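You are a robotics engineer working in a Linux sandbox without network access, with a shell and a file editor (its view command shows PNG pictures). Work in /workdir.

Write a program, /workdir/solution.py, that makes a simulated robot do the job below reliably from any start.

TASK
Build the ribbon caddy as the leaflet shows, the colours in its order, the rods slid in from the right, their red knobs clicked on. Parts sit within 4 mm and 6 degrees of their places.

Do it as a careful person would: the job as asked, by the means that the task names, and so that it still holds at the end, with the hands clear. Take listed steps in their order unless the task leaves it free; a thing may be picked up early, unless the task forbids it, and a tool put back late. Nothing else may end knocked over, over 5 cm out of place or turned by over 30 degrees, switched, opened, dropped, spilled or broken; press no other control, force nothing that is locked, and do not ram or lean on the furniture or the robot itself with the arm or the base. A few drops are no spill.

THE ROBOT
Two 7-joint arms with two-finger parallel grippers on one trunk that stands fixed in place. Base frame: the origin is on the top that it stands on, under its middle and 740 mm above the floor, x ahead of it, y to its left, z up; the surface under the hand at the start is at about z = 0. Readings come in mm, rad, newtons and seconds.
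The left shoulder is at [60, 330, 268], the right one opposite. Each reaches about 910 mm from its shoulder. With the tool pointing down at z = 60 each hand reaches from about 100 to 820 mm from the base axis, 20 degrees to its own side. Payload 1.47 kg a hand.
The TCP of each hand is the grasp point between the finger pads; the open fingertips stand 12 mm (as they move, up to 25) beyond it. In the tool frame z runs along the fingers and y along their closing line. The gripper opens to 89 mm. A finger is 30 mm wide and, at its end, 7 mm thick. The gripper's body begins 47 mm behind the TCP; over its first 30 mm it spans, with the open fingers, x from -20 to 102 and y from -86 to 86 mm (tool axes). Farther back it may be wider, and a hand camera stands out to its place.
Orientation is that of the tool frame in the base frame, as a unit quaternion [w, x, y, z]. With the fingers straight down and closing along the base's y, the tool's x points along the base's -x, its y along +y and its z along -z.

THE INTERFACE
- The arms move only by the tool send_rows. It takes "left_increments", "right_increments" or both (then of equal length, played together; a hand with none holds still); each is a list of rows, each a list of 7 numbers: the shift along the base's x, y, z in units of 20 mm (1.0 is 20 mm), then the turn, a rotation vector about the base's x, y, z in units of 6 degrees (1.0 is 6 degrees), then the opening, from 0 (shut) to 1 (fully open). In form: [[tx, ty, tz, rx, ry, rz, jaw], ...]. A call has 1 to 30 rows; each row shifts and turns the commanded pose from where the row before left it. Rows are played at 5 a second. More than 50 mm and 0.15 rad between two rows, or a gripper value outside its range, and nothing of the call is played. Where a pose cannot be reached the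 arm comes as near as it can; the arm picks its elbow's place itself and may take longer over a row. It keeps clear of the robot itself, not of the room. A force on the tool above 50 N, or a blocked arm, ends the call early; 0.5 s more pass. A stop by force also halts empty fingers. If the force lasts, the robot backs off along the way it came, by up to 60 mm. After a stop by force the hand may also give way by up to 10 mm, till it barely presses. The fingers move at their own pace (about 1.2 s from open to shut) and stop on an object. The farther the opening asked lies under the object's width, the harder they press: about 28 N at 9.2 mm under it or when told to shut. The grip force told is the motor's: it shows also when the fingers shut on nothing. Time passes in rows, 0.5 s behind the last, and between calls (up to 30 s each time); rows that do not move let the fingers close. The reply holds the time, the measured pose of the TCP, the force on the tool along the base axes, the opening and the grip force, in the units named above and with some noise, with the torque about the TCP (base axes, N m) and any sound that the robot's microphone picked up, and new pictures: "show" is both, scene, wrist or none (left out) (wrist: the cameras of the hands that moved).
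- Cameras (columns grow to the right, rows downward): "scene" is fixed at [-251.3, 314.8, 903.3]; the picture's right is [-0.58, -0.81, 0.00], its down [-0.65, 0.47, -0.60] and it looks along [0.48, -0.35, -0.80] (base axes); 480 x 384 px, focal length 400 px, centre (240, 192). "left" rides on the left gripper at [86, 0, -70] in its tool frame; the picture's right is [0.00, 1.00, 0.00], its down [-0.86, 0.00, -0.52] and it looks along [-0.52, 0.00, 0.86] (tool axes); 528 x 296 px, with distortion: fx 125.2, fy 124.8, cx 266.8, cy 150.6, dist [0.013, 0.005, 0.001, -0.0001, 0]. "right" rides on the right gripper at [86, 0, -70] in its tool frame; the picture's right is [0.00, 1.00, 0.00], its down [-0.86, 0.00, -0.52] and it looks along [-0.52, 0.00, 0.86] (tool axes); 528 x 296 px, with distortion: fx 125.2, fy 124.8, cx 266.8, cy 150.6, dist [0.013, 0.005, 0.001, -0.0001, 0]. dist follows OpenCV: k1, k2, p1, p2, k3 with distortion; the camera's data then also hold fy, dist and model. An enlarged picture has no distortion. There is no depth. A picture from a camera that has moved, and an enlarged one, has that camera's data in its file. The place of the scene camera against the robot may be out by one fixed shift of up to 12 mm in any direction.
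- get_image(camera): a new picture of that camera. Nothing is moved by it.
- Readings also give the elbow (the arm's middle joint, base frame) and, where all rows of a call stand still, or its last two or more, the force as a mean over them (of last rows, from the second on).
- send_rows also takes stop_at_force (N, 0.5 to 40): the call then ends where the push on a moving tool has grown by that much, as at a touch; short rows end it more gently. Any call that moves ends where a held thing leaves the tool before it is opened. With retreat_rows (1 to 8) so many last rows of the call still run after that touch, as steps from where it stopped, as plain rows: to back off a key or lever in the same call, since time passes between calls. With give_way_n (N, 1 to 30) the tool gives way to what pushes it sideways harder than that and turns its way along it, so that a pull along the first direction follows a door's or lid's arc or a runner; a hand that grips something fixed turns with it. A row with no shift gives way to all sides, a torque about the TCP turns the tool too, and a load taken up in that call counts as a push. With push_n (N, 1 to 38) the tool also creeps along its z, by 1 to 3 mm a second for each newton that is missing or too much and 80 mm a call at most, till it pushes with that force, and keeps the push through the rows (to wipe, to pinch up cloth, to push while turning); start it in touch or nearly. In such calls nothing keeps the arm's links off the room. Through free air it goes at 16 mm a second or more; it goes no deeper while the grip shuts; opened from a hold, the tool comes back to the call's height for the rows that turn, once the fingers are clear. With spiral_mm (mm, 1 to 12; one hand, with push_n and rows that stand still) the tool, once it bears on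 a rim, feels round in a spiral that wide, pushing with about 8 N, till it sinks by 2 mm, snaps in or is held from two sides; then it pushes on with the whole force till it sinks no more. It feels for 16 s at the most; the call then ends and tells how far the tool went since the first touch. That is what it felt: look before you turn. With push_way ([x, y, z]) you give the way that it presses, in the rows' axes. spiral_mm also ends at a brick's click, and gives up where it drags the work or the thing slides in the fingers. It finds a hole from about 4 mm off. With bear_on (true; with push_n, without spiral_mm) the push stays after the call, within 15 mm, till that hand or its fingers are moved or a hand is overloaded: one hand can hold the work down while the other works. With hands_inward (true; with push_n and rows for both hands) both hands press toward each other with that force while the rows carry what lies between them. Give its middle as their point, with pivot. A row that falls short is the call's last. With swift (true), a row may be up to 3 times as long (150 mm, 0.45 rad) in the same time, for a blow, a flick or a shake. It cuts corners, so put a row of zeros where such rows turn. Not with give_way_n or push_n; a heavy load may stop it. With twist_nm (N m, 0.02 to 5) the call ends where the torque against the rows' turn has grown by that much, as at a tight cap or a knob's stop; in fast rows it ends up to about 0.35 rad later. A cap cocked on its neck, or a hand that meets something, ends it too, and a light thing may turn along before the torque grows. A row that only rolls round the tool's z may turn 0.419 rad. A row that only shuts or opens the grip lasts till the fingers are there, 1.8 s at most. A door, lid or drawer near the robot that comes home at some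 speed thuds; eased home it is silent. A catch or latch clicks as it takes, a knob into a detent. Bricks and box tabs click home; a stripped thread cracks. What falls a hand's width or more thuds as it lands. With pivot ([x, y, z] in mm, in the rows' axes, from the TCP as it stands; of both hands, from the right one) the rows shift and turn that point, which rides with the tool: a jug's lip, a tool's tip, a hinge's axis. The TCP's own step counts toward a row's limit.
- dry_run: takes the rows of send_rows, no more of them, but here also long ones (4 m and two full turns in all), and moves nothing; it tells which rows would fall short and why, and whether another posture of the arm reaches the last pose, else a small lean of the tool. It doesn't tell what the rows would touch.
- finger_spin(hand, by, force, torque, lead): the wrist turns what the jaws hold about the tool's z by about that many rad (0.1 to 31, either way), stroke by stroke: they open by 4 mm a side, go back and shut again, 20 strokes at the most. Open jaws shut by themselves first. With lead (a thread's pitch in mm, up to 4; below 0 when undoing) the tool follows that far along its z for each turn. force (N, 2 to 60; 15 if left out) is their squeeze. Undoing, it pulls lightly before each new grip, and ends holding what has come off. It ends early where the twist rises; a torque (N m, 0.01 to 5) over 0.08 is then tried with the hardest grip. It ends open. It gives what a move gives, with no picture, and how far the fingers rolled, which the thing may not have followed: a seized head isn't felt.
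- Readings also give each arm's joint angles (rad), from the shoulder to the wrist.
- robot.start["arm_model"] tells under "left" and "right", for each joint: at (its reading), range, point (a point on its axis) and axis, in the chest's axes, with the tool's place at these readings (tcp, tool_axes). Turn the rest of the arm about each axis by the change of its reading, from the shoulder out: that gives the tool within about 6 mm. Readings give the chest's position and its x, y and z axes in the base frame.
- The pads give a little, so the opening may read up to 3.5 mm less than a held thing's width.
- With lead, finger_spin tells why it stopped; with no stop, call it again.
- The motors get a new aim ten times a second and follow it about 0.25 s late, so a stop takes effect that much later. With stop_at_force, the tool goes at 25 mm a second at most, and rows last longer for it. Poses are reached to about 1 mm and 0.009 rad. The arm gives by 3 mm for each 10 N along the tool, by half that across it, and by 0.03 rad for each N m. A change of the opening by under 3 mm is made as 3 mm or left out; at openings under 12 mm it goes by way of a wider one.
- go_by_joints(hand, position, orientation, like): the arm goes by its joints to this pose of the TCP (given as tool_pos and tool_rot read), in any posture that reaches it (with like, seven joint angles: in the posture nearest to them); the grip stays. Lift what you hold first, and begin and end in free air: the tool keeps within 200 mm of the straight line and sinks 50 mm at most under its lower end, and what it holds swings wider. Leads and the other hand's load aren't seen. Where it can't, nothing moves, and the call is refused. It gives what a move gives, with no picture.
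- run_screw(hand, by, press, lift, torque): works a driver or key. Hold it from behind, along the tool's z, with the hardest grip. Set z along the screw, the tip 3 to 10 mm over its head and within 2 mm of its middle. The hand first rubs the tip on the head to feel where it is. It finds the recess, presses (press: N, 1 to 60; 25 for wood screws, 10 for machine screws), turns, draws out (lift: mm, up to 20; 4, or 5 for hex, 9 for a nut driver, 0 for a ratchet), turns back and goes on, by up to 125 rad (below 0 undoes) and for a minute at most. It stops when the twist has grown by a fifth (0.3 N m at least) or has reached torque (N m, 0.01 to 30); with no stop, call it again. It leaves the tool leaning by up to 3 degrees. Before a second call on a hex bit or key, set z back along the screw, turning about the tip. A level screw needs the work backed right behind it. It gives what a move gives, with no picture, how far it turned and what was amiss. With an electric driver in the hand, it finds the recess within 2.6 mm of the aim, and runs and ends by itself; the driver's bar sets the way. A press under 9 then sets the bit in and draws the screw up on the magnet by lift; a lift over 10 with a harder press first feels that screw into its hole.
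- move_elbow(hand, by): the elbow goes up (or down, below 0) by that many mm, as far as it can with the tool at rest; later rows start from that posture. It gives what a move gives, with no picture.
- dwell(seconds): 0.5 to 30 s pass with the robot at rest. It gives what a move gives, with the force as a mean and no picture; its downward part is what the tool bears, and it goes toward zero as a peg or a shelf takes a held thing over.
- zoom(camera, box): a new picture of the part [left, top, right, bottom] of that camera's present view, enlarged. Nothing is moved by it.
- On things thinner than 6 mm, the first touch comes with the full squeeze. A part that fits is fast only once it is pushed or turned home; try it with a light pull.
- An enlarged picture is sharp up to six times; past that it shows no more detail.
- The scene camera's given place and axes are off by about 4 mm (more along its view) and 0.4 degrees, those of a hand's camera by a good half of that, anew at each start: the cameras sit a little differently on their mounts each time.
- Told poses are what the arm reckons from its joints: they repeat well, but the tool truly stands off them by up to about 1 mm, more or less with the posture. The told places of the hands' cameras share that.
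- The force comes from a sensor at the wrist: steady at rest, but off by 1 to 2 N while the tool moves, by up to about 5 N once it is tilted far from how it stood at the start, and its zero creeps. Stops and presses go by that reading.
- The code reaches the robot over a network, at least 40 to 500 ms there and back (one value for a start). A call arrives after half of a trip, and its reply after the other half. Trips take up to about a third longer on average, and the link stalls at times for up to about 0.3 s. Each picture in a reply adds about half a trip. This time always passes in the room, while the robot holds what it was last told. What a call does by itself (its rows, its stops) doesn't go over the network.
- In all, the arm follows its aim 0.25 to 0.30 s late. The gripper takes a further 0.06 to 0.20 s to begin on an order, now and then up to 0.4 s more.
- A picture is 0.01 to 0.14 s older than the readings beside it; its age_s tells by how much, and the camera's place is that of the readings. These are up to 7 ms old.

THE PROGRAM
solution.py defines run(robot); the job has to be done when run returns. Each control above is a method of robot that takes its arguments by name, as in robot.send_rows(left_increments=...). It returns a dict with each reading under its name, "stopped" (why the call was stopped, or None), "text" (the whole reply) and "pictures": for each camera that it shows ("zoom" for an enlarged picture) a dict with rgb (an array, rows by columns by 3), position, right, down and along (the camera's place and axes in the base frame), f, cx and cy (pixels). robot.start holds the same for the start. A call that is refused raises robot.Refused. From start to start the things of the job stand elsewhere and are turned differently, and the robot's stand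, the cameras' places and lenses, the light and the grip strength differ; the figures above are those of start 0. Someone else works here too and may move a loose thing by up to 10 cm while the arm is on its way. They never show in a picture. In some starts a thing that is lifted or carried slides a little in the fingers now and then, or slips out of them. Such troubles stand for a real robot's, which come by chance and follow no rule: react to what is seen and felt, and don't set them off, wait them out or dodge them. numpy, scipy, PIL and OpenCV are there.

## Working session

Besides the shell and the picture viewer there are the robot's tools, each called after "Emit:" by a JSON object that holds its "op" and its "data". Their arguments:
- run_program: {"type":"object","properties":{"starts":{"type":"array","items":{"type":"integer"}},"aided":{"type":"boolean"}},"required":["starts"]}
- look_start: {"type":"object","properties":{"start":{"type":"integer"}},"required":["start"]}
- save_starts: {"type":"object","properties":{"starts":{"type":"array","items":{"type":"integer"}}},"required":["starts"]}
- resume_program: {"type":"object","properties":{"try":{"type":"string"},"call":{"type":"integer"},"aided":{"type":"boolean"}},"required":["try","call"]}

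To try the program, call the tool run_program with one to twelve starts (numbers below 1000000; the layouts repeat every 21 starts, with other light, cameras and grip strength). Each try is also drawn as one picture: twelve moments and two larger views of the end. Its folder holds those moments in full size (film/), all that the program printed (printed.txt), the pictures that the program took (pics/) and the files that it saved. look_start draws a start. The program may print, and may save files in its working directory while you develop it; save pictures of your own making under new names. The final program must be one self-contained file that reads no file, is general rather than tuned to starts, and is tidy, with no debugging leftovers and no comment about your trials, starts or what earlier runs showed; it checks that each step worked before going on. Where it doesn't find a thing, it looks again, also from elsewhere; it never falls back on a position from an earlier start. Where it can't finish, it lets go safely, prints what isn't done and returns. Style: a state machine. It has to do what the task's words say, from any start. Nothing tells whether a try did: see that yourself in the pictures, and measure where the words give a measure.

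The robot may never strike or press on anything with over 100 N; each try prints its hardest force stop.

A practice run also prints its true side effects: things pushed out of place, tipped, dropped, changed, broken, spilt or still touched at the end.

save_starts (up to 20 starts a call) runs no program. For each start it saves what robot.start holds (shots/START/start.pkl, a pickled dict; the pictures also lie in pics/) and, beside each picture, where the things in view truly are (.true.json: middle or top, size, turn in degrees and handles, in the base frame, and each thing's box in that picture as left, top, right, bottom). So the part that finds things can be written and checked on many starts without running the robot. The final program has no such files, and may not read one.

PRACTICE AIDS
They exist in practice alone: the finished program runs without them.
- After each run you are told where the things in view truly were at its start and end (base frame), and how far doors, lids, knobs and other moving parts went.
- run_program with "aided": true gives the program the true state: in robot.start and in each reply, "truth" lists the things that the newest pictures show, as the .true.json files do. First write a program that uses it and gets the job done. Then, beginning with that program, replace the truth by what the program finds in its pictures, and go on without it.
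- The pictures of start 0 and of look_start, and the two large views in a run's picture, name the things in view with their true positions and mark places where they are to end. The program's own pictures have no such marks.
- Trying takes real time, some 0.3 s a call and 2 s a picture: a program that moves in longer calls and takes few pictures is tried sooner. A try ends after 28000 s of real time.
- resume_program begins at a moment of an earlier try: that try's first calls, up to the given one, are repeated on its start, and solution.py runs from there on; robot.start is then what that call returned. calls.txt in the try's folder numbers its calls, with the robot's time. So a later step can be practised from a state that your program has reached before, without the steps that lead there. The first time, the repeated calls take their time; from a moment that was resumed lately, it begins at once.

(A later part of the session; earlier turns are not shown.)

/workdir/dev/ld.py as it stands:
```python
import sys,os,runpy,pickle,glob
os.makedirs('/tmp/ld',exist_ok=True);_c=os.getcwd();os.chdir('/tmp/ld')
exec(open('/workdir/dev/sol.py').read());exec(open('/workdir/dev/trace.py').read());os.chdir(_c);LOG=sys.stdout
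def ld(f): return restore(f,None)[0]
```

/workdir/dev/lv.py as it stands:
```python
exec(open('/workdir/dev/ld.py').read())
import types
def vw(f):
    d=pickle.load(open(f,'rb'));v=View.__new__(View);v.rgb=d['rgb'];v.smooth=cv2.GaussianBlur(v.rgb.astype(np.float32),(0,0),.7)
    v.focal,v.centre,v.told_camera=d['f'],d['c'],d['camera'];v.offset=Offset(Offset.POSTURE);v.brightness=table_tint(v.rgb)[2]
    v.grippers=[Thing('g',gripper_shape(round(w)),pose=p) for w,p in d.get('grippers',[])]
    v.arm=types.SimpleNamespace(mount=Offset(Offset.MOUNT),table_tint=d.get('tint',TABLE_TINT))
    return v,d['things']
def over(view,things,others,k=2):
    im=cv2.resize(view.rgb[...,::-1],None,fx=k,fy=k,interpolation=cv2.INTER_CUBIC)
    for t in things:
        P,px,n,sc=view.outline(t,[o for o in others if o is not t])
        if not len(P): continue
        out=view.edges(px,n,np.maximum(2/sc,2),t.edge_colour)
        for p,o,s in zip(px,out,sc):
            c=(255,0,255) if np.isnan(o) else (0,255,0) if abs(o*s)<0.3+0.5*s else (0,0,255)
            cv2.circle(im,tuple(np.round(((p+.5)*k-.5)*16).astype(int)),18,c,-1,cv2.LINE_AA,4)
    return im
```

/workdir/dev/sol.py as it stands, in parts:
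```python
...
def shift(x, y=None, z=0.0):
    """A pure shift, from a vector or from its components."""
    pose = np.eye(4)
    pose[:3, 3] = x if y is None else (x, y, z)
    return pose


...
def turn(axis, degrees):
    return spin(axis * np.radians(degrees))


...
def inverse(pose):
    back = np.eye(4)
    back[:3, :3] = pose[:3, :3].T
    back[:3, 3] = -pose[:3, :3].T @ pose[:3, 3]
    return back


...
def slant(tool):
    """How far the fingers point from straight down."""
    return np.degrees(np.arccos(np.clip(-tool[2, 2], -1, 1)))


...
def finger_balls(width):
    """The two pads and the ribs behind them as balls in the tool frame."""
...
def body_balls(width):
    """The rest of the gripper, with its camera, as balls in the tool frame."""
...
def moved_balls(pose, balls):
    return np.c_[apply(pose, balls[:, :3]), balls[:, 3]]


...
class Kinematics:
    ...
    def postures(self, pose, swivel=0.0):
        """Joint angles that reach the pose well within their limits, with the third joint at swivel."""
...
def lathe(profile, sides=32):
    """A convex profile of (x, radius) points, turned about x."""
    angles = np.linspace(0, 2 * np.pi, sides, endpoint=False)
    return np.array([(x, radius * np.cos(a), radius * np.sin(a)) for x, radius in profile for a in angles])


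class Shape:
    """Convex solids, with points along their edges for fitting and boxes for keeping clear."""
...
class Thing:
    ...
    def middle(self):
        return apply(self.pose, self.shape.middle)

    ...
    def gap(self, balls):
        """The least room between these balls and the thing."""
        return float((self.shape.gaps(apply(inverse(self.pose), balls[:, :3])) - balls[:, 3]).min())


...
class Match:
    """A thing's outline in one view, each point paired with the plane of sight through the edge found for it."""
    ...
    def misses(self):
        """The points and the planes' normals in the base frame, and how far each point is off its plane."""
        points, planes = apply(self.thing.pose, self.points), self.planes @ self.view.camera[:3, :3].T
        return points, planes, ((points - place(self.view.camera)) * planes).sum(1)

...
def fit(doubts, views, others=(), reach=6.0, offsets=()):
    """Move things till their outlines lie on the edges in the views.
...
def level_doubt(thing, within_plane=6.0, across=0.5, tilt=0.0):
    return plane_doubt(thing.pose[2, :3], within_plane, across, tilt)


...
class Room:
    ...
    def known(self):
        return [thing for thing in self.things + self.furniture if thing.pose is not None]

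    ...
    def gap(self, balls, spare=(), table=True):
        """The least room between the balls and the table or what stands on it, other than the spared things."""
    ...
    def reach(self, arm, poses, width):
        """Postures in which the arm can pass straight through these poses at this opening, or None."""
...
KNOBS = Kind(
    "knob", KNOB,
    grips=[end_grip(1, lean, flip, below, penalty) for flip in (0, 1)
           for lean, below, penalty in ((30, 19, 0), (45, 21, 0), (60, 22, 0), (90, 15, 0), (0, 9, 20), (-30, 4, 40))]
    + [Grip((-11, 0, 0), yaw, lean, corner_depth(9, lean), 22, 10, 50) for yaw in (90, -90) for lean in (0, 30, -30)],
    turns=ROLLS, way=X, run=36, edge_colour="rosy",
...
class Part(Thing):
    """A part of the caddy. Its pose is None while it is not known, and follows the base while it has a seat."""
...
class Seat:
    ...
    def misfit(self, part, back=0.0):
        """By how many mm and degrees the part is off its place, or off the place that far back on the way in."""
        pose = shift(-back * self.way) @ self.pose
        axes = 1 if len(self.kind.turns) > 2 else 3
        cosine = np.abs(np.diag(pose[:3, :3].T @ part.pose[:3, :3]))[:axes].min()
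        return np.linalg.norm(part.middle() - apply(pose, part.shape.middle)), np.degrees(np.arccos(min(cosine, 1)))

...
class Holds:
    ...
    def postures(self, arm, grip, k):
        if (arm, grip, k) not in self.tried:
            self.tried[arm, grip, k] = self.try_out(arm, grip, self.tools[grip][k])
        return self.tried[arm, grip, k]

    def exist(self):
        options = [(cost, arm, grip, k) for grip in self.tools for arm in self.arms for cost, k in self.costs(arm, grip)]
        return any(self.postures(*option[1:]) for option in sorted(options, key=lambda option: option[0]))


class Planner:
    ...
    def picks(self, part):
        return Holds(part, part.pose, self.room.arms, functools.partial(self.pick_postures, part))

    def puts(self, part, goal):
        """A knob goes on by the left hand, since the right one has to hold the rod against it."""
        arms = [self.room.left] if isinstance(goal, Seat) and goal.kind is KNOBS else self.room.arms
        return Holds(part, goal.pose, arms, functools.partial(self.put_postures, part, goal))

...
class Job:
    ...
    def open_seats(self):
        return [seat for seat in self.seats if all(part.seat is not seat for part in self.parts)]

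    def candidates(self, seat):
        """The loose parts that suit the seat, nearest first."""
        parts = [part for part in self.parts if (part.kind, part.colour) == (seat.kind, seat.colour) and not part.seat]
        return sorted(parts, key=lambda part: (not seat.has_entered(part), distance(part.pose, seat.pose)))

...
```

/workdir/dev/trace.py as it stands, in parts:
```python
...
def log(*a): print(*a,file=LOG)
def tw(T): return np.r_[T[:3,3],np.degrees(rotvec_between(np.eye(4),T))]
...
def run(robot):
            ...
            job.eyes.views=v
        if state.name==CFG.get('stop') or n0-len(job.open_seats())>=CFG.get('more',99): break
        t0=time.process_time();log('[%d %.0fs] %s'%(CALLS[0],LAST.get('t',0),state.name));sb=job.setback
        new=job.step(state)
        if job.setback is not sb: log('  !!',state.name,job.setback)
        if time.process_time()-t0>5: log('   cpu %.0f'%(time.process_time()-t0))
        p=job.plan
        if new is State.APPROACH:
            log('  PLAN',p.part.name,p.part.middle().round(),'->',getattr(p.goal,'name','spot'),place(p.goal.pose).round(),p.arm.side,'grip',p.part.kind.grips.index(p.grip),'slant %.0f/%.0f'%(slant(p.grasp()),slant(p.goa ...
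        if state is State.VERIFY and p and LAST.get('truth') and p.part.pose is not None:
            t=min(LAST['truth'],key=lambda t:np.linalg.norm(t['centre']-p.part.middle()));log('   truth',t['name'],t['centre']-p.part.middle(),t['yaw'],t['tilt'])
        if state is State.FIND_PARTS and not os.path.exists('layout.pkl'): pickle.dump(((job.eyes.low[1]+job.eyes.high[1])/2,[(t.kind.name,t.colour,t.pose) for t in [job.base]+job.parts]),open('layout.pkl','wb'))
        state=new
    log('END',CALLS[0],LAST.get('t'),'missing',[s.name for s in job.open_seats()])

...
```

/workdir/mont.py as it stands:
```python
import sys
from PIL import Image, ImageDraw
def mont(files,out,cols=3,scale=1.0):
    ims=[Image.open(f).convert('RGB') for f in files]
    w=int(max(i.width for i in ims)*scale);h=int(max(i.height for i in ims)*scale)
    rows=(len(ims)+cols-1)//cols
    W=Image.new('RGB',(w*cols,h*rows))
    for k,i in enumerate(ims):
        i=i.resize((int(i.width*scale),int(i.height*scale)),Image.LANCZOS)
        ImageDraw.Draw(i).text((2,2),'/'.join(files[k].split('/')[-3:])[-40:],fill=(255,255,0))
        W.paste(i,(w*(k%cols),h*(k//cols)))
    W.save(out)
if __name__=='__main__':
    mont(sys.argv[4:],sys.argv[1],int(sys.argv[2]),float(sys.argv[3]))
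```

Emit:
{"op": "resume_program", "data": {"try": "037_start21", "call": 167, "aided": true}}

```text
start 21: the program ran to its end; ended at 467 s after 85 calls; force stops 0; side effects: none; picture: runs/038_start21/film.png
truly, at the start (base frame, mm): caddy base middle [270.0, -113.0, 20.0], turned -90.0 degrees; end panel middle [278.0, -393.0, 40.0], turned -28.0 degrees; slotted bar middle [420.0, 160.0, 12.0], turned -90.0 degrees; end panel middle [255.0, -435.0, 40.0], turned -28.0 degrees; slotted bar middle [455.0, -25.0, 12.0], turned 89.0 degrees; satin ribbon reel middle [317.0, 146.0, 31.0], turned 152.0 degrees; satin ribbon reel middle [118.0, 88.0, 31.0], turned -174.0 degrees; satin ribbon reel middle [275.0, 69.0, 31.0], turned 152.0 degrees; satin ribbon reel middle [108.0, 175.0, 31.0], turned -174.0 degrees; satin ribbon reel middle [359.0, 223.0, 31.0], turned 152.0 degrees; satin ribbon reel middle [123.0, 44.0, 31.0], turned -174.0 degrees; satin ribbon reel middle [296.0, 107.0, 31.0], turned 152.0 degrees; satin ribbon reel middle [113.0, 131.0, 31.0], turned -174.0 degrees; satin ribbon reel middle [338.0, 185.0, 31.0], turned 152.0 degrees; satin ribbon reel middle [128.0, 0.0, 31.0], turned -174.0 degrees; reel rod middle [402.0, -438.0, 17.0], turned -177.0 degrees
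truly, at the end (base frame, mm): caddy base middle [312.0, -146.0, 20.0], turned -97.0 degrees; end panel middle [324.0, -37.0, 46.0], turned -7.0 degrees; slotted bar middle [420.0, 160.0, 12.0], turned -90.0 degrees; end panel middle [298.0, -254.0, 46.0], turned -7.0 degrees; slotted bar middle [455.0, -25.0, 12.0], turned 89.0 degrees; satin ribbon reel middle [317.0, 146.0, 31.0], turned 152.0 degrees; satin ribbon reel middle [118.0, 88.0, 31.0], turned -174.0 degrees; satin ribbon reel middle [275.0, 69.0, 31.0], turned 152.0 degrees; satin ribbon reel middle [108.0, 175.0, 31.0], turned -174.0 degrees; satin ribbon reel middle [359.0, 223.0, 31.0], turned 152.0 degrees; satin ribbon reel middle [123.0, 44.0, 31.0], turned -174.0 degrees; satin ribbon reel middle [296.0, 107.0, 31.0], turned 152.0 degrees; satin ribbon reel middle [113.0, 131.0, 31.0], turned -174.0 degrees; satin ribbon reel middle [338.0, 185.0, 31.0], turned 152.0 degrees; satin ribbon reel middle [128.0, 0.0, 31.0], turned -174.0 degrees; reel rod middle [402.0, -438.0, 17.0], turned -177.0 degrees
```

Emit:
{"op": "resume_program", "data": {"try": "037_start48", "call": 222, "aided": true}}

```text
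start 48: the program ran to its end; ended at 760 s after 245 calls; force stops 0; side effects: none; picture: runs/039_start48/film.png
truly, at the start (base frame, mm): caddy base middle [173.0, -55.0, 20.0], turned -93.0 degrees; end panel middle [288.0, -284.0, 40.0], turned -19.0 degrees; slotted bar middle [372.0, -11.0, 12.0], turned -90.0 degrees; end panel middle [272.0, -330.0, 40.0], turned -19.0 degrees; slotted bar middle [280.0, 441.0, 12.0], turned 170.0 degrees; satin ribbon reel middle [339.0, 245.0, 31.0], turned 179.0 degrees; satin ribbon reel middle [202.0, 238.0, 31.0], turned 160.0 degrees; satin ribbon reel middle [338.0, 157.0, 31.0], turned 179.0 degrees; satin ribbon reel middle [232.0, 321.0, 31.0], turned 160.0 degrees; satin ribbon reel middle [340.0, 333.0, 31.0], turned 179.0 degrees; satin ribbon reel middle [186.0, 197.0, 31.0], turned 160.0 degrees; satin ribbon reel middle [339.0, 201.0, 31.0], turned 179.0 degrees; satin ribbon reel middle [217.0, 279.0, 31.0], turned 160.0 degrees; satin ribbon reel middle [340.0, 289.0, 31.0], turned 179.0 degrees; satin ribbon reel middle [171.0, 155.0, 31.0], turned 160.0 degrees; reel rod middle [415.0, -248.0, 17.0], turned -178.0 degrees
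truly, at the end (base frame, mm): caddy base middle [225.0, -59.0, 20.0], turned -83.0 degrees; end panel middle [212.0, 49.0, 46.0], turned 7.0 degrees; slotted bar middle [372.0, -11.0, 12.0], turned -90.0 degrees; end panel middle [238.0, -168.0, 46.0], turned 7.0 degrees; slotted bar middle [280.0, 441.0, 12.0], turned 170.0 degrees; satin ribbon reel middle [339.0, 245.0, 31.0], turned -1.0 degrees; satin ribbon reel middle [198.0, 238.0, 31.0], turned 160.0 degrees; satin ribbon reel middle [338.0, 157.0, 31.0], turned -1.0 degrees; satin ribbon reel middle [229.0, 321.0, 31.0], turned 159.0 degrees; satin ribbon reel middle [340.0, 333.0, 31.0], turned 180.0 degrees; satin ribbon reel middle [255.0, 21.0, 51.0], turned 7.0 degrees; satin ribbon reel middle [259.0, -16.0, 51.0], turned -173.0 degrees; satin ribbon reel middle [214.0, 279.0, 31.0], turned 159.0 degrees; satin ribbon reel middle [340.0, 289.0, 31.0], turned -167.0 degrees; satin ribbon reel middle [167.0, 156.0, 31.0], turned 138.0 degrees; reel rod middle [415.0, -248.0, 17.0], turned -178.0 degrees
GRASP: the purple reel is not where it had been seen
GRASP: the purple reel is not where it had been seen
GRASP: the purple reel is not where it had been seen
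```

Emit:
{"op": "resume_program", "data": {"try": "037_start53", "call": 1157, "aided": true}}

```text
start 53: the program ran to its end; ended at 2665 s after 382 calls; force stops 0; side effects: none; picture: runs/040_start53/film.png
truly, at the start (base frame, mm): caddy base middle [228.0, 65.0, 20.0], turned -88.0 degrees; end panel middle [236.0, -161.0, 40.0], turned 2.0 degrees; slotted bar middle [423.0, 388.0, 12.0], turned 96.0 degrees; end panel middle [238.0, -209.0, 40.0], turned 2.0 degrees; slotted bar middle [480.0, 372.0, 12.0], turned -95.0 degrees; satin ribbon reel middle [320.0, 370.0, 31.0], turned 180.0 degrees; satin ribbon reel middle [238.0, 329.0, 31.0], turned -178.0 degrees; satin ribbon reel middle [320.0, 282.0, 31.0], turned 180.0 degrees; satin ribbon reel middle [234.0, 417.0, 31.0], turned -178.0 degrees; satin ribbon reel middle [320.0, 458.0, 31.0], turned 180.0 degrees; satin ribbon reel middle [239.0, 285.0, 31.0], turned -178.0 degrees; satin ribbon reel middle [320.0, 326.0, 31.0], turned 180.0 degrees; satin ribbon reel middle [236.0, 373.0, 31.0], turned -178.0 degrees; satin ribbon reel middle [320.0, 414.0, 31.0], turned 180.0 degrees; satin ribbon reel middle [241.0, 241.0, 31.0], turned -178.0 degrees; reel rod middle [365.0, -89.0, 17.0], turned -178.0 degrees
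truly, at the end (base frame, mm): caddy base middle [218.0, 11.0, 20.0], turned -86.0 degrees; end panel middle [212.0, 120.0, 46.0], turned 4.0 degrees; slotted bar middle [298.0, 16.0, 40.0], turned 94.0 degrees; end panel middle [225.0, -98.0, 46.0], turned 4.0 degrees; slotted bar middle [139.0, 6.0, 40.0], turned -87.0 degrees; satin ribbon reel middle [174.0, 85.0, 51.0], turned 4.0 degrees; satin ribbon reel middle [177.0, 47.0, 51.0], turned 4.0 degrees; satin ribbon reel middle [179.0, 9.0, 51.0], turned -176.0 degrees; satin ribbon reel middle [181.0, -28.0, 51.0], turned 4.0 degrees; satin ribbon reel middle [184.0, -68.0, 51.0], turned -176.0 degrees; satin ribbon reel middle [252.0, 90.0, 51.0], turned -176.0 degrees; satin ribbon reel middle [254.0, 52.0, 51.0], turned -176.0 degrees; satin ribbon reel middle [257.0, 14.0, 51.0], turned -176.0 degrees; satin ribbon reel middle [259.0, -25.0, 51.0], turned -176.0 degrees; satin ribbon reel middle [262.0, -63.0, 51.0], turned -176.0 degrees; reel rod middle [257.0, 10.0, 52.0], turned 4.0 degrees
CHOOSE: the front bar cannot be gripped as it lies
CHOOSE: the front bar cannot be gripped as it lies
CHOOSE: the front bar cannot be gripped as it lies
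CHOOSE: the front bar cannot be gripped as it lies
CHOOSE: the front bar cannot be gripped as it lies
CHOOSE: the front bar cannot be gripped as it lies
CHOOSE: the front bar cannot be gripped as it lies
CHOOSE: the front bar cannot be gripped as it lies
Not done: front bar.
```

Emit:
{"op": "resume_program", "data": {"try": "037_start33", "call": 774, "aided": true}}

```text
start 33: the program ran to its end; ended at 2079 s after 313 calls; force stops 0; side effects: none; picture: runs/041_start33/film.png
truly, at the start (base frame, mm): caddy base middle [234.0, -26.0, 20.0], turned 130.0 degrees; end panel middle [283.0, -237.0, 40.0], turned 7.0 degrees; slotted bar middle [425.0, 255.0, 12.0], turned -85.0 degrees; end panel middle [288.0, -285.0, 40.0], turned 7.0 degrees; slotted bar middle [483.0, 256.0, 12.0], turned -95.0 degrees; satin ribbon reel middle [333.0, 313.0, 31.0], turned -172.0 degrees; satin ribbon reel middle [209.0, 273.0, 31.0], turned 160.0 degrees; satin ribbon reel middle [346.0, 226.0, 31.0], turned -172.0 degrees; satin ribbon reel middle [239.0, 355.0, 31.0], turned 160.0 degrees; satin ribbon reel middle [321.0, 400.0, 31.0], turned -172.0 degrees; satin ribbon reel middle [194.0, 231.0, 31.0], turned 160.0 degrees; satin ribbon reel middle [340.0, 269.0, 31.0], turned -172.0 degrees; satin ribbon reel middle [224.0, 314.0, 31.0], turned 160.0 degrees; satin ribbon reel middle [327.0, 357.0, 31.0], turned -172.0 degrees; satin ribbon reel middle [179.0, 190.0, 31.0], turned 160.0 degrees; reel rod middle [426.0, -270.0, 17.0], turned -180.0 degrees
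truly, at the end (base frame, mm): caddy base middle [285.0, 7.0, 20.0], turned -91.0 degrees; end panel middle [286.0, 116.0, 46.0], turned -1.0 degrees; slotted bar middle [425.0, 255.0, 12.0], turned -85.0 degrees; end panel middle [282.0, -102.0, 46.0], turned 179.0 degrees; slotted bar middle [483.0, 256.0, 12.0], turned -95.0 degrees; satin ribbon reel middle [247.0, 83.0, 51.0], turned -1.0 degrees; satin ribbon reel middle [246.0, 47.0, 51.0], turned -1.0 degrees; satin ribbon reel middle [246.0, 8.0, 51.0], turned 179.0 degrees; satin ribbon reel middle [245.0, -31.0, 51.0], turned -1.0 degrees; satin ribbon reel middle [244.0, -68.0, 51.0], turned -1.0 degrees; satin ribbon reel middle [325.0, 83.0, 51.0], turned -1.0 degrees; satin ribbon reel middle [325.0, 46.0, 51.0], turned 179.0 degrees; satin ribbon reel middle [324.0, 6.0, 51.0], turned -1.0 degrees; satin ribbon reel middle [323.0, -31.0, 51.0], turned -1.0 degrees; satin ribbon reel middle [323.0, -70.0, 51.0], turned -1.0 degrees; reel rod middle [323.0, 3.0, 52.0], turned 179.0 degrees
FIT_KNOB: the knob missed the rod
FIT_KNOB: the knob missed the rod
FIT_KNOB: the knob missed the rod
FIT_KNOB: the knob missed the rod
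FIT_KNOB: the knob missed the rod
FIT_KNOB: the knob missed the rod
FIT_KNOB: the knob missed the rod
FIT_KNOB: the knob missed the rod
Not done: front knob, back bar, front bar.
```

```bash
cd /workdir && grep -v REFUSED runs/041_start33/log.txt | head -52 | grep -v 'CARRY\|CHOOSE$\|APPROACH$'| cut -c1-200; grep -B3 '!! GRASP' runs/039_start48/log.txt | grep confirm;  head -12 runs/040_start53/log.txt | cut -c1-200
```

```text
   cpu 161
  PLAN knob [482. -39.  12.] -> spot [461.  50.  12.] left grip 12 slant 0/0 [ 0.72  0.58  0.    1.86  0.    0.7  -2.2 ] [0.62 0.37 0.   2.21 0.   0.57 2.19]
   confirm knob 0.79 fill 0.92 [1.62 0.96 0.   0.   0.   3.17] d 1
   confirm knob 0.67 fill 0.92 [0.11 0.04 0.01 0.   0.   0.67] d 2
[781 1491s] GRASP
   feel left 8 N short 0.3 off [-0.99 -0.72 -0.34 -0.02  0.11  0.46] F [-0.8 -0.5  0. ] w 32.0
   confirm knob 0.66 fill 0.93 [-0.11  0.43 -0.   -0.    0.    0.11] d 3
[787 1506s] SET_DOWN
   feel left 5 N short 11.4 off [  0.12   0.51 -11.43   0.02  -0.11  -0.13] F [-0.9 -0.5  0.8] w 21.6
   confirm knob 0.70 fill 0.93 [-0.28  0.49 -0.   -0.    0.   -0.39] d 4
  PLAN knob [450.  51.  12.] -> front knob [248. 123.  53.] left grip 4 slant 0/0 [0.63 0.36 0.   2.23 0.   0.56 0.62] [ 0.79 -0.38  0.    2.95 -0.01  0.58 -0.79]
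   confirm knob 0.49 fill 0.92 [-3.18 -0.41 -0.02  0.   -0.   -0.75] d 5
   confirm knob 0.73 fill 0.93 [ 1.23 -0.02 -0.02 -0.   -0.    0.44] d 6
[797 1524s] GRASP
   feel left 8 N short 0.5 off [-0.68 -0.03 -0.45  0.12  0.11  0.1 ] F [-0.6 -0.6 -0.1] w 38.4
   confirm knob 0.86 fill 0.90 [-1.59 -0.08  0.1  -0.   -0.    0.66] d 7
[803 1536s] ALIGN
   confirm base 0.93 fill 0.80 [-0.25  0.32  0.25  0.   -0.   -0.06] d 8
   feel left 6 N short 0.6 off [ 0.05  0.71 -0.59  0.29 -0.29 -0.1 ] F [-0.6 -1.1 -0.1] w 23.6
   measure base 0.99 [ 0.27 -0.84  0.12 -0.16 -0.16  0.1 ] part 0.91 fill 0.87 [ 0.47 -0.01  0.55  0.   -0.09  0.02] rel [-150.54  -39.19   54.08] d [9, 10, 11, 12]
[812 1547s] FIT_KNOB
   feel right 5 N short -0.0 off [ 0.35  0.32  0.02  0.08 -0.08  0.22] F [-0.6  0.4  0. ] w 0.0
   feel right 4 N short -0.6 off [-0.56  0.02  0.02 -0.08  0.24  0.22] F [-0.6  0.1 -0.2] w 0.0
   feel left 10 N short 17.8 off [-17.77   0.09   0.06  -0.11  -0.03  -0.09] F [-0.5  0.4  0. ] w 23.6
  !! FIT_KNOB the knob missed the rod
[826 1576s] RECOVER
[828 1583s] SET_DOWN
   feel left 5 N short 12.8 off [  0.12  -0.15 -12.75   0.     0.29   0.13] F [-1.2 -0.5  1.2] w 23.6
   confirm knob 0.70 fill 0.91 [ 1.18  0.49 -0.03 -0.    0.   -1.3 ] d 13
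  PLAN knob [451.  51.  12.] -> front knob [247. 123.  53.] left grip 10 slant 0/0 [ 0.63  0.36  0.    2.22  0.    0.56 -2.54] [ 0.79 -0.39  0.    2.95 -0.    0.58  2.35]
   confirm knob 0.69 fill 0.94 [ 0.13  0.02 -0.02 -0.   -0.    0.1 ] d 14
   confirm knob 0.54 fill 0.95 [-0.72  0.17 -0.02 -0.    0.    0.08] d 15
[838 1602s] GRASP
   feel left 8 N short -0.7 off [ 0.29 -0.14  0.73  0.12  0.11  0.02] F [-1.  -0.8 -0.3] w 37.6
   confirm knob 0.69 fill 0.95 [ 0.   -0.19 -0.03  0.    0.    0.44] d 16
[844 1618s] ALIGN
   confirm base 0.93 fill 0.78 [ 0.14  0.58  0.02 -0.   -0.   -0.18] d 17
   feel left 6 N short -0.6 off [-0.2  -0.25  0.59 -0.08 -0.09 -0.25] F [-0.5 -0.5 -0.3] w 23.6
   measure base 1.00 [ 0.4   0.11 -0.77  0.07 -0.09  0.11] part 0.73 fill 0.91 [ 5.77  0.11 -7.77 -0.    0.07 -0.01] rel [-151.83  -39.9    53.3 ] d [18, 19, 20, 21]
[852 1628s] FIT_KNOB
   feel right 5 N short -0.4 off [ 0.12 -0.27  0.36 -0.   -0.16 -0.1 ] F [-0.5  0.6  0.1] w 0.0
   confirm purple reel -1.00 fill -1.00 [0. 0. 0. 0. 0. 0.] d 3
   confirm purple reel -1.00 fill -1.00 [0. 0. 0. 0. 0. 0.] d 6
   confirm purple reel -1.00 fill -1.00 [0. 0. 0. 0. 0. 0.] d 9
[1157 0s] FIND_PARTS
   find slotted bar 14 0.34 [ 312. -158.   12.] s2 | 0.28 [-69. 551.  12.] s0
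   find slotted bar 2 0.14 [-60. 155.  12.] s0
   find slotted bar 4 0.03 [ 116. -195.   12.] s0
   cpu 14
[1172 2098s] CHOOSE
  !! CHOOSE the front bar cannot be gripped as it lies
[1172 2098s] RECOVER
[1172 2098s] SURVEY
   cpu 10
[1218 2170s] FIND_PARTS
   find slotted bar 14 0.40 [ 313. -158.   12.] s2 | 0.14 [ 311. -140.   12.] s0
```

```bash
cd /workdir && python3 mont.py /tmp/m.png 3 0.6 runs/041_start33/d00[2367].jpg runs/041_start33/d01[02].jpg runs/039_start48/d00[369].jpg
```

```text
(no output)
```

View /tmp/m.png

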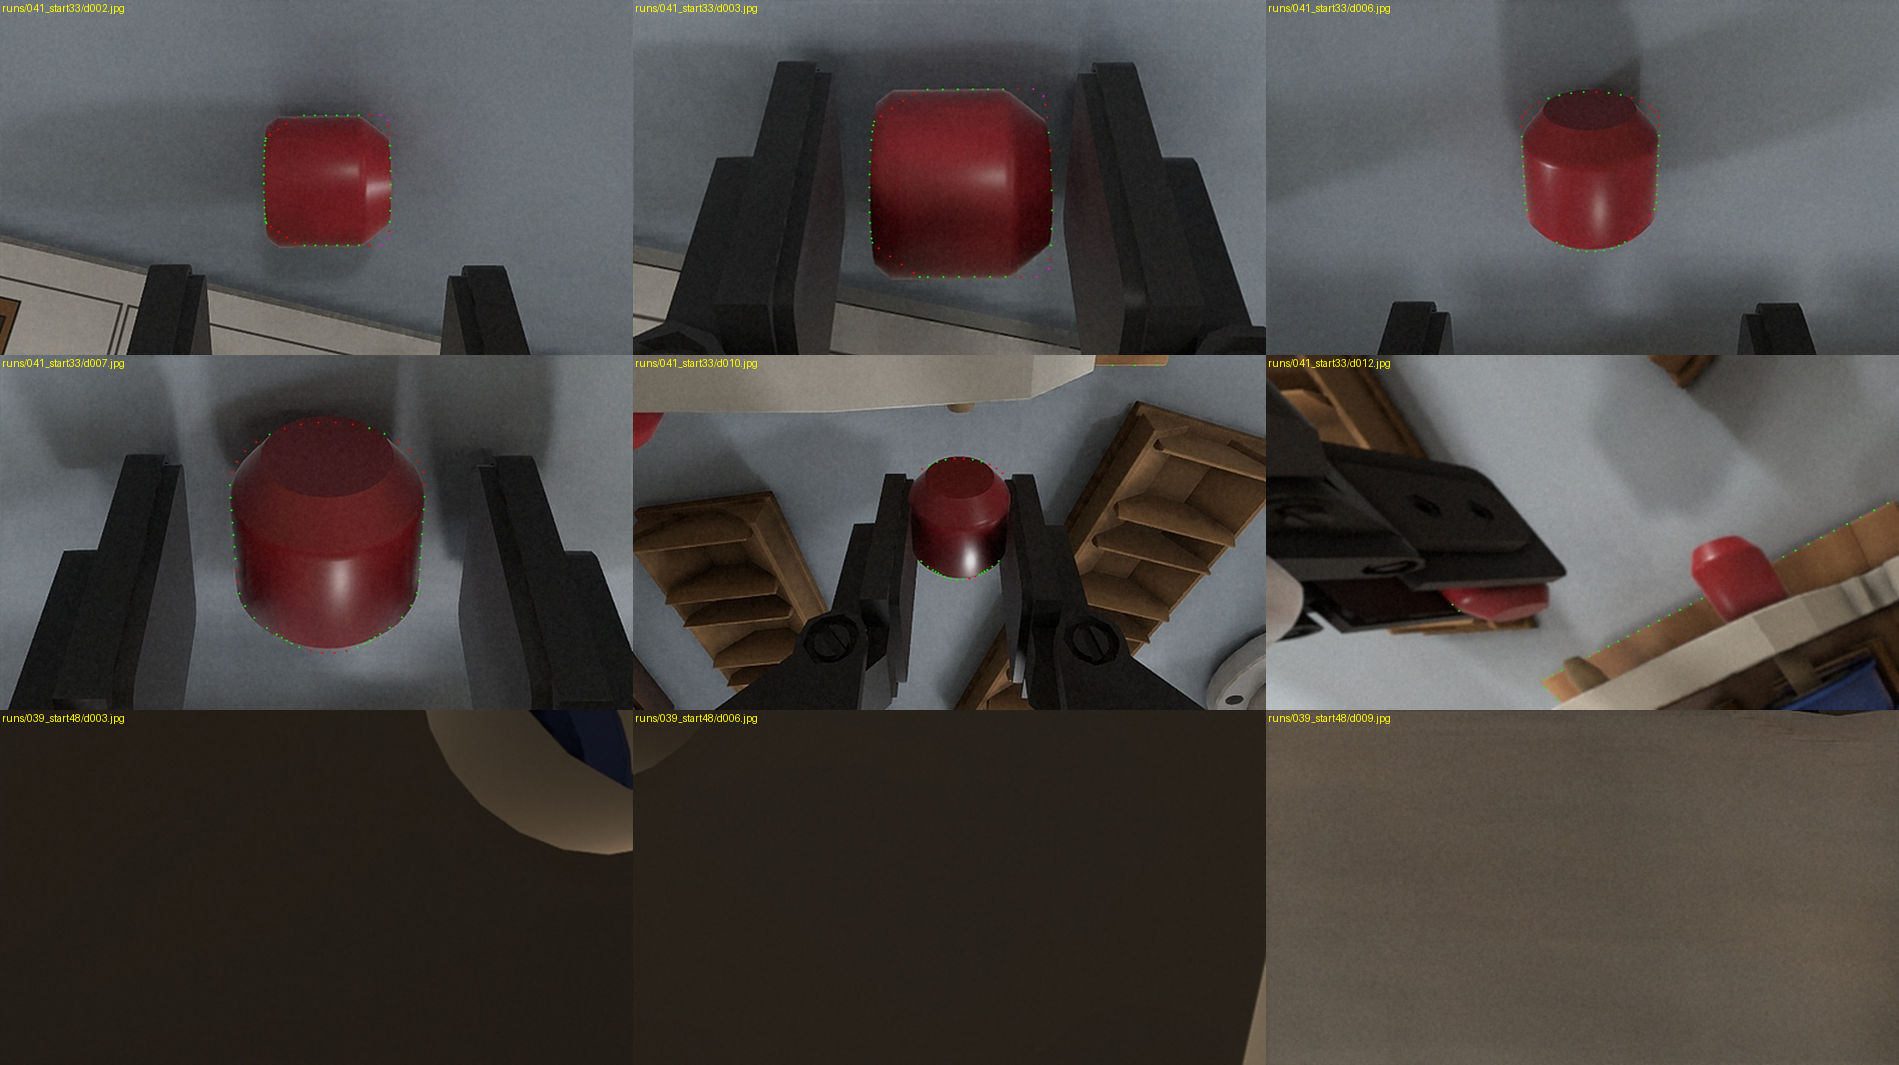

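```bash
cd /workdir && cat > /tmp/c.py <<'E'
exec(open('/workdir/dev/lv.py').read())
import re
REV=shift(-22,0)@turn(Z,180)
D=[]
for f in sorted(glob.glob('/workdir/runs/037_*/log.txt'))+['/workdir/runs/041_start33/log.txt']:
    for l in open(f):
        m=re.match(r'\[\d+ \d+s\] (\w+)',l)
        if m: st=m[1];n=0
        m=re.match(r'   confirm knob ([\d.]+) .* d (\d+)',l)
        if m and float(m[1])>.2:
            n+=1;v,th=vw(f[:-7]+'d%03d.pkl'%int(m[2]));D.append((st+str(n),'041' in f,v,th[0][2]@(REV if '041' in f else np.eye(4))))
print(len(D))
for prof in ([(0,12),(-16,12),(-22,8)],[(0,10),(-2,12),(-17,12),(-22,7.5)],[(0,10),(-2,12),(-17,12),(-22,7)],[(0,10.5),(-1.5,12),(-17,12),(-22,8)]):
    S=collections.defaultdict(list);sh=Shape([lathe(prof)],2)
    for st,lying,v,pose in D:
        r=[]
        for T in (np.eye(4),REV):
            p=Part(KNOBS,'red',pose@T);p.shape=sh;r.append(fit({p:level_doubt(p,3)},[v],[],3)[p])
            if not r[1:]: m=Match(v,p,[],1.5);e=np.abs(m.misses()[2]).mean()
        S[lying,st].append((r[0],r[0]-r[1],e))
    print(prof)
    for k,v in sorted(S.items()): v=np.array(v);print('  ',k,len(v),'share',np.percentile(v[:,0],[0,50]),'margin',np.percentile(v[:,1],[0,10,50]),'err %.3f'%v[:,2].mean())
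E
python3 /tmp/c.py; cat > /tmp/e.py <<'E'
exec(open('/workdir/dev/lv.py').read())
for f in ['/workdir/runs/037_start53/s1194_CHOOSE.pkl']+sorted(glob.glob('/workdir/runs/040_start53/*CHOOSE.pkl'))[:3]:
    j=ld(f);pl=j.planner;r=j.room
    seat=j.open_seats()[0];part=j.candidates(seat)[0]
    print(seat.name,part.middle(),tw(inverse(seat.pose)@part.pose),seat.misfit(part),'base',tw(j.base.pose))
    print('exist',pl.picks(part).exist(),pl.puts(part,seat).exist())
    part.pose=seat.pose;print('seated',pl.picks(part).exist())
E
python3 /tmp/e.py
```

```text
97
[(0, 12), (-16, 12), (-22, 8)]
   (False, 'APPROACH1') 21 share [0.91 1.  ] margin [-0.    0.    0.03] err 0.189
   (False, 'APPROACH2') 21 share [0.91 1.  ] margin [-0.    0.    0.06] err 0.162
   (False, 'GRASP1') 21 share [0.59 1.  ] margin [-0.1  -0.    0.19] err 0.191
   (False, 'SET_DOWN1') 6 share [0.93 0.98] margin [0.   0.   0.06] err 0.173
   (True, 'APPROACH1') 7 share [0.92 0.96] margin [0.1  0.11 0.22] err 0.310
   (True, 'APPROACH2') 7 share [0.94 1.  ] margin [0.26 0.26 0.28] err 0.299
   (True, 'GRASP1') 7 share [0.93 1.  ] margin [0.04 0.1  0.14] err 0.245
   (True, 'SET_DOWN1') 7 share [0.24 0.94] margin [-0.29 -0.28  0.24] err 0.373
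[(0, 10), (-2, 12), (-17, 12), (-22, 7.5)]
   (False, 'APPROACH1') 21 share [0.8 1. ] margin [-0.03 -0.    0.01] err 0.229
   (False, 'APPROACH2') 21 share [0.89 1.  ] margin [-0.03 -0.    0.  ] err 0.180
   (False, 'GRASP1') 21 share [0.54 0.94] margin [-0.05 -0.04  0.  ] err 0.269
   (False, 'SET_DOWN1') 6 share [0.82 0.87] margin [-0.11 -0.08 -0.  ] err 0.282
   (True, 'APPROACH1') 7 share [0.97 1.  ] margin [0.04 0.04 0.25] err 0.229
   (True, 'APPROACH2') 7 share [1. 1.] margin [-0.   -0.    0.22] err 0.215
   (True, 'GRASP1') 7 share [0.97 1.  ] margin [-0.    0.    0.23] err 0.158
   (True, 'SET_DOWN1') 7 share [1. 1.] margin [0.04 0.04 0.24] err 0.216
[(0, 10), (-2, 12), (-17, 12), (-22, 7)]
   (False, 'APPROACH1') 21 share [0.8 1. ] margin [-0.03  0.    0.01] err 0.243
   (False, 'APPROACH2') 21 share [0.89 0.97] margin [-0.03 -0.    0.  ] err 0.202
   (False, 'GRASP1') 21 share [0.53 0.88] margin [-0.1  -0.07  0.  ] err 0.302
   (False, 'SET_DOWN1') 6 share [0.82 0.87] margin [-0.11 -0.08 -0.  ] err 0.286
   (True, 'APPROACH1') 7 share [0.97 1.  ] margin [0.08 0.08 0.2 ] err 0.283
   (True, 'APPROACH2') 7 share [1. 1.] margin [-0.    0.03  0.23] err 0.269
   (True, 'GRASP1') 7 share [0.97 1.  ] margin [0.   0.   0.23] err 0.206
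   (True, 'SET_DOWN1') 7 share [1. 1.] margin [0.08 0.08 0.23] err 0.271
[(0, 10.5), (-1.5, 12), (-17, 12), (-22, 8)]
   (False, 'APPROACH1') 21 share [0.8  0.97] margin [-0.07 -0.05  0.  ] err 0.216
   (False, 'APPROACH2') 21 share [0.86 1.  ] margin [-0.03 -0.03  0.  ] err 0.159
   (False, 'GRASP1') 21 share [0.57 0.93] margin [-0.03 -0.    0.09] err 0.225
   (False, 'SET_DOWN1') 6 share [0.81 0.86] margin [-0.11 -0.11 -0.03] err 0.266
   (True, 'APPROACH1') 7 share [0.97 1.  ] margin [0.14 0.15 0.18] err 0.171
   (True, 'APPROACH2') 7 share [1. 1.] margin [0.   0.01 0.22] err 0.133
   (True, 'GRASP1') 7 share [1. 1.] margin [0.   0.   0.18] err 0.106
   (True, 'SET_DOWN1') 7 share [1. 1.] margin [0.14 0.16 0.19] err 0.151
front bar [133.73   8.35  43.68] [ -0.71  -6.22  27.64 176.26  -3.75   2.85] (np.float64(7.9086333155737805), np.float64(4.410836419596908)) base [220.62  12.73   0.03   0.    -0.02 -86.89]
exist False False
seated False
front bar [138.31   5.54  39.56] [  2.76  -2.2   23.54 178.25   0.2   -0.36] (np.float64(3.7640998549626357), np.float64(1.7658168231945939)) base [220.62  12.73   0.03   0.    -0.02 -86.89]
exist False False
seated False
front bar [136.57   6.76  39.81] [ -0.13  -1.08  23.63 170.6   -0.09   0.06] (np.float64(3.0501493346962967), np.float64(9.403373226350828)) base [219.49  11.39   0.04   0.    -0.02 -86.71]
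exist False False
seated False
front bar [133.84   5.83  41.35] [  0.3  -11.86   2.62 -29.78  -0.17   0.05] (np.float64(5.992400046691338), np.float64(29.78195479181411)) base [219.58  11.16   0.33   0.    -0.02 -86.61]
exist False False
seated False
```

```bash
cd /workdir && python3 - <<'E'
s=open('/tmp/c.py').read()
s=s[:s.index('for prof in')]+'''
for prof in ([(0,10.5),(-1.5,12),(-17,12),(-22,8)],[(0,11),(-1,12),(-16.5,12),(-22,8)],[(0,10.5),(-1.5,12),(-16.5,12),(-22,8.2)]):
    S=collections.defaultdict(list);sh=Shape([lathe(prof)],2)
    for st,lying,v,pose in D:
        r=[];e=[]
        for T in (np.eye(4),REV):
            p=Part(KNOBS,'red',pose@T);p.shape=sh;r.append(fit({p:level_doubt(p,3)},[v],[],3)[p])
            m=Match(v,p,[],1.5);e.append(np.maximum(1-np.abs(m.misses()[2]),0).sum()/len(m.expected))
        S[lying,st].append((r[0],e[0]-e[1],e[0]))
    print(prof)
    for k,v in sorted(S.items()): v=np.array(v);print('  ',k,len(v),'share',np.percentile(v[:,0],[0,50]),'margin',np.percentile(v[:,1],[0,10,50]),'err %.3f'%v[:,2].mean())
'''
open('/tmp/c.py','w').write(s)
E
python3 /tmp/c.py; cat > /tmp/e.py <<'E'
exec(open('/workdir/dev/lv.py').read())
j=ld('/workdir/runs/037_start53/s1194_CHOOSE.pkl');pl=j.planner;r=j.room
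seat=j.open_seats()[0];part=j.candidates(seat)[0];part.pose=seat.pose
picks,puts=pl.picks(part),pl.puts(part,seat)
for gi,grip in enumerate(part.kind.grips):
    if gi%3==2 and gi<21:
        for k,tool in picks.tools[grip].items():
            def who(b):
                b=moved_balls(tool,b);return min([(round(t.gap(b)),t.name) for t in r.known() if t is not part]+[(round((b[:,2]-b[:,3]).min()),'table')])
            print(gi,k,'slant %.0f'%slant(tool),who(body_balls(grip.opening)),who(finger_balls(grip.opening)),[bool(picks.postures(a,grip,k)) for a in r.arms],[bool(puts.postures(a,grip,k)) for a in r.arms],[bool(r.reach(a,[tool],15)) for a in r.arms])
E
python3 /tmp/e.py
```

```text
97
[(0, 10.5), (-1.5, 12), (-17, 12), (-22, 8)]
   (False, 'APPROACH1') 21 share [0.8  0.97] margin [0.07 0.11 0.16] err 0.787
   (False, 'APPROACH2') 21 share [0.86 1.  ] margin [0.18 0.19 0.21] err 0.842
   (False, 'GRASP1') 21 share [0.57 0.93] margin [0.09 0.16 0.25] err 0.735
   (False, 'SET_DOWN1') 6 share [0.81 0.86] margin [0.06 0.08 0.12] err 0.754
   (True, 'APPROACH1') 7 share [0.97 1.  ] margin [0.24 0.25 0.28] err 0.830
   (True, 'APPROACH2') 7 share [1. 1.] margin [0.2  0.21 0.27] err 0.867
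   (True, 'GRASP1') 7 share [1. 1.] margin [0.08 0.09 0.13] err 0.894
   (True, 'SET_DOWN1') 7 share [1. 1.] margin [0.21 0.25 0.3 ] err 0.849
[(0, 11), (-1, 12), (-16.5, 12), (-22, 8)]
   (False, 'APPROACH1') 21 share [0.83 0.98] margin [0.09 0.14 0.21] err 0.799
   (False, 'APPROACH2') 21 share [0.89 1.  ] margin [0.18 0.23 0.27] err 0.854
   (False, 'GRASP1') 21 share [0.58 0.95] margin [0.12 0.19 0.28] err 0.752
   (False, 'SET_DOWN1') 6 share [0.8  0.86] margin [0.13 0.13 0.15] err 0.768
   (True, 'APPROACH1') 7 share [0.97 1.  ] margin [0.23 0.23 0.24] err 0.795
   (True, 'APPROACH2') 7 share [0.97 1.  ] margin [0.23 0.24 0.26] err 0.828
   (True, 'GRASP1') 7 share [1. 1.] margin [0.09 0.1  0.11] err 0.859
   (True, 'SET_DOWN1') 7 share [1. 1.] margin [0.22 0.22 0.26] err 0.806
[(0, 10.5), (-1.5, 12), (-16.5, 12), (-22, 8.2)]
   (False, 'APPROACH1') 21 share [0.8 1. ] margin [-0.03  0.12  0.16] err 0.799
   (False, 'APPROACH2') 21 share [0.86 1.  ] margin [0.16 0.17 0.23] err 0.857
   (False, 'GRASP1') 21 share [0.57 0.94] margin [0.07 0.15 0.25] err 0.744
   (False, 'SET_DOWN1') 6 share [0.79 0.88] margin [-0.03  0.02  0.07] err 0.735
   (True, 'APPROACH1') 7 share [0.97 1.  ] margin [0.25 0.26 0.29] err 0.837
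   (True, 'APPROACH2') 7 share [1. 1.] margin [0.24 0.24 0.29] err 0.874
   (True, 'GRASP1') 7 share [1. 1.] margin [0.08 0.1  0.17] err 0.889
   (True, 'SET_DOWN1') 7 share [1. 1.] margin [0.21 0.26 0.3 ] err 0.850
2 0 slant 0 (7, 'orange reel') (-2, 'orange reel') [False, False] [False, False] [False, False]
2 1 slant 0 (7, 'green reel') (-2, 'green reel') [False, False] [False, False] [False, False]
5 0 slant 15 (7, 'orange reel') (-4, 'orange reel') [False, False] [False, False] [False, False]
5 1 slant 15 (7, 'green reel') (-4, 'green reel') [False, False] [False, False] [False, False]
8 0 slant 15 (7, 'yellow reel') (-4, 'yellow reel') [False, False] [False, False] [False, False]
8 1 slant 15 (7, 'yellow reel') (-4, 'yellow reel') [False, False] [False, False] [False, False]
11 0 slant 30 (4, 'orange reel') (-4, 'orange reel') [False, False] [False, False] [True, False]
11 1 slant 30 (4, 'green reel') (-4, 'green reel') [False, False] [False, False] [False, True]
14 0 slant 30 (4, 'yellow reel') (-4, 'yellow reel') [False, False] [False, False] [False, False]
14 1 slant 30 (4, 'yellow reel') (-4, 'yellow reel') [False, False] [False, False] [False, False]
17 0 slant 45 (-2, 'orange reel') (-5, 'orange reel') [False, False] [False, False] [True, False]
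17 1 slant 45 (-2, 'green reel') (-5, 'green reel') [False, False] [False, False] [False, True]
20 0 slant 45 (-10, 'end panel') (-5, 'yellow reel') [False, False] [False, False] [False, False]
20 1 slant 45 (-10, 'end panel') (-5, 'yellow reel') [False, False] [False, False] [False, False]
```

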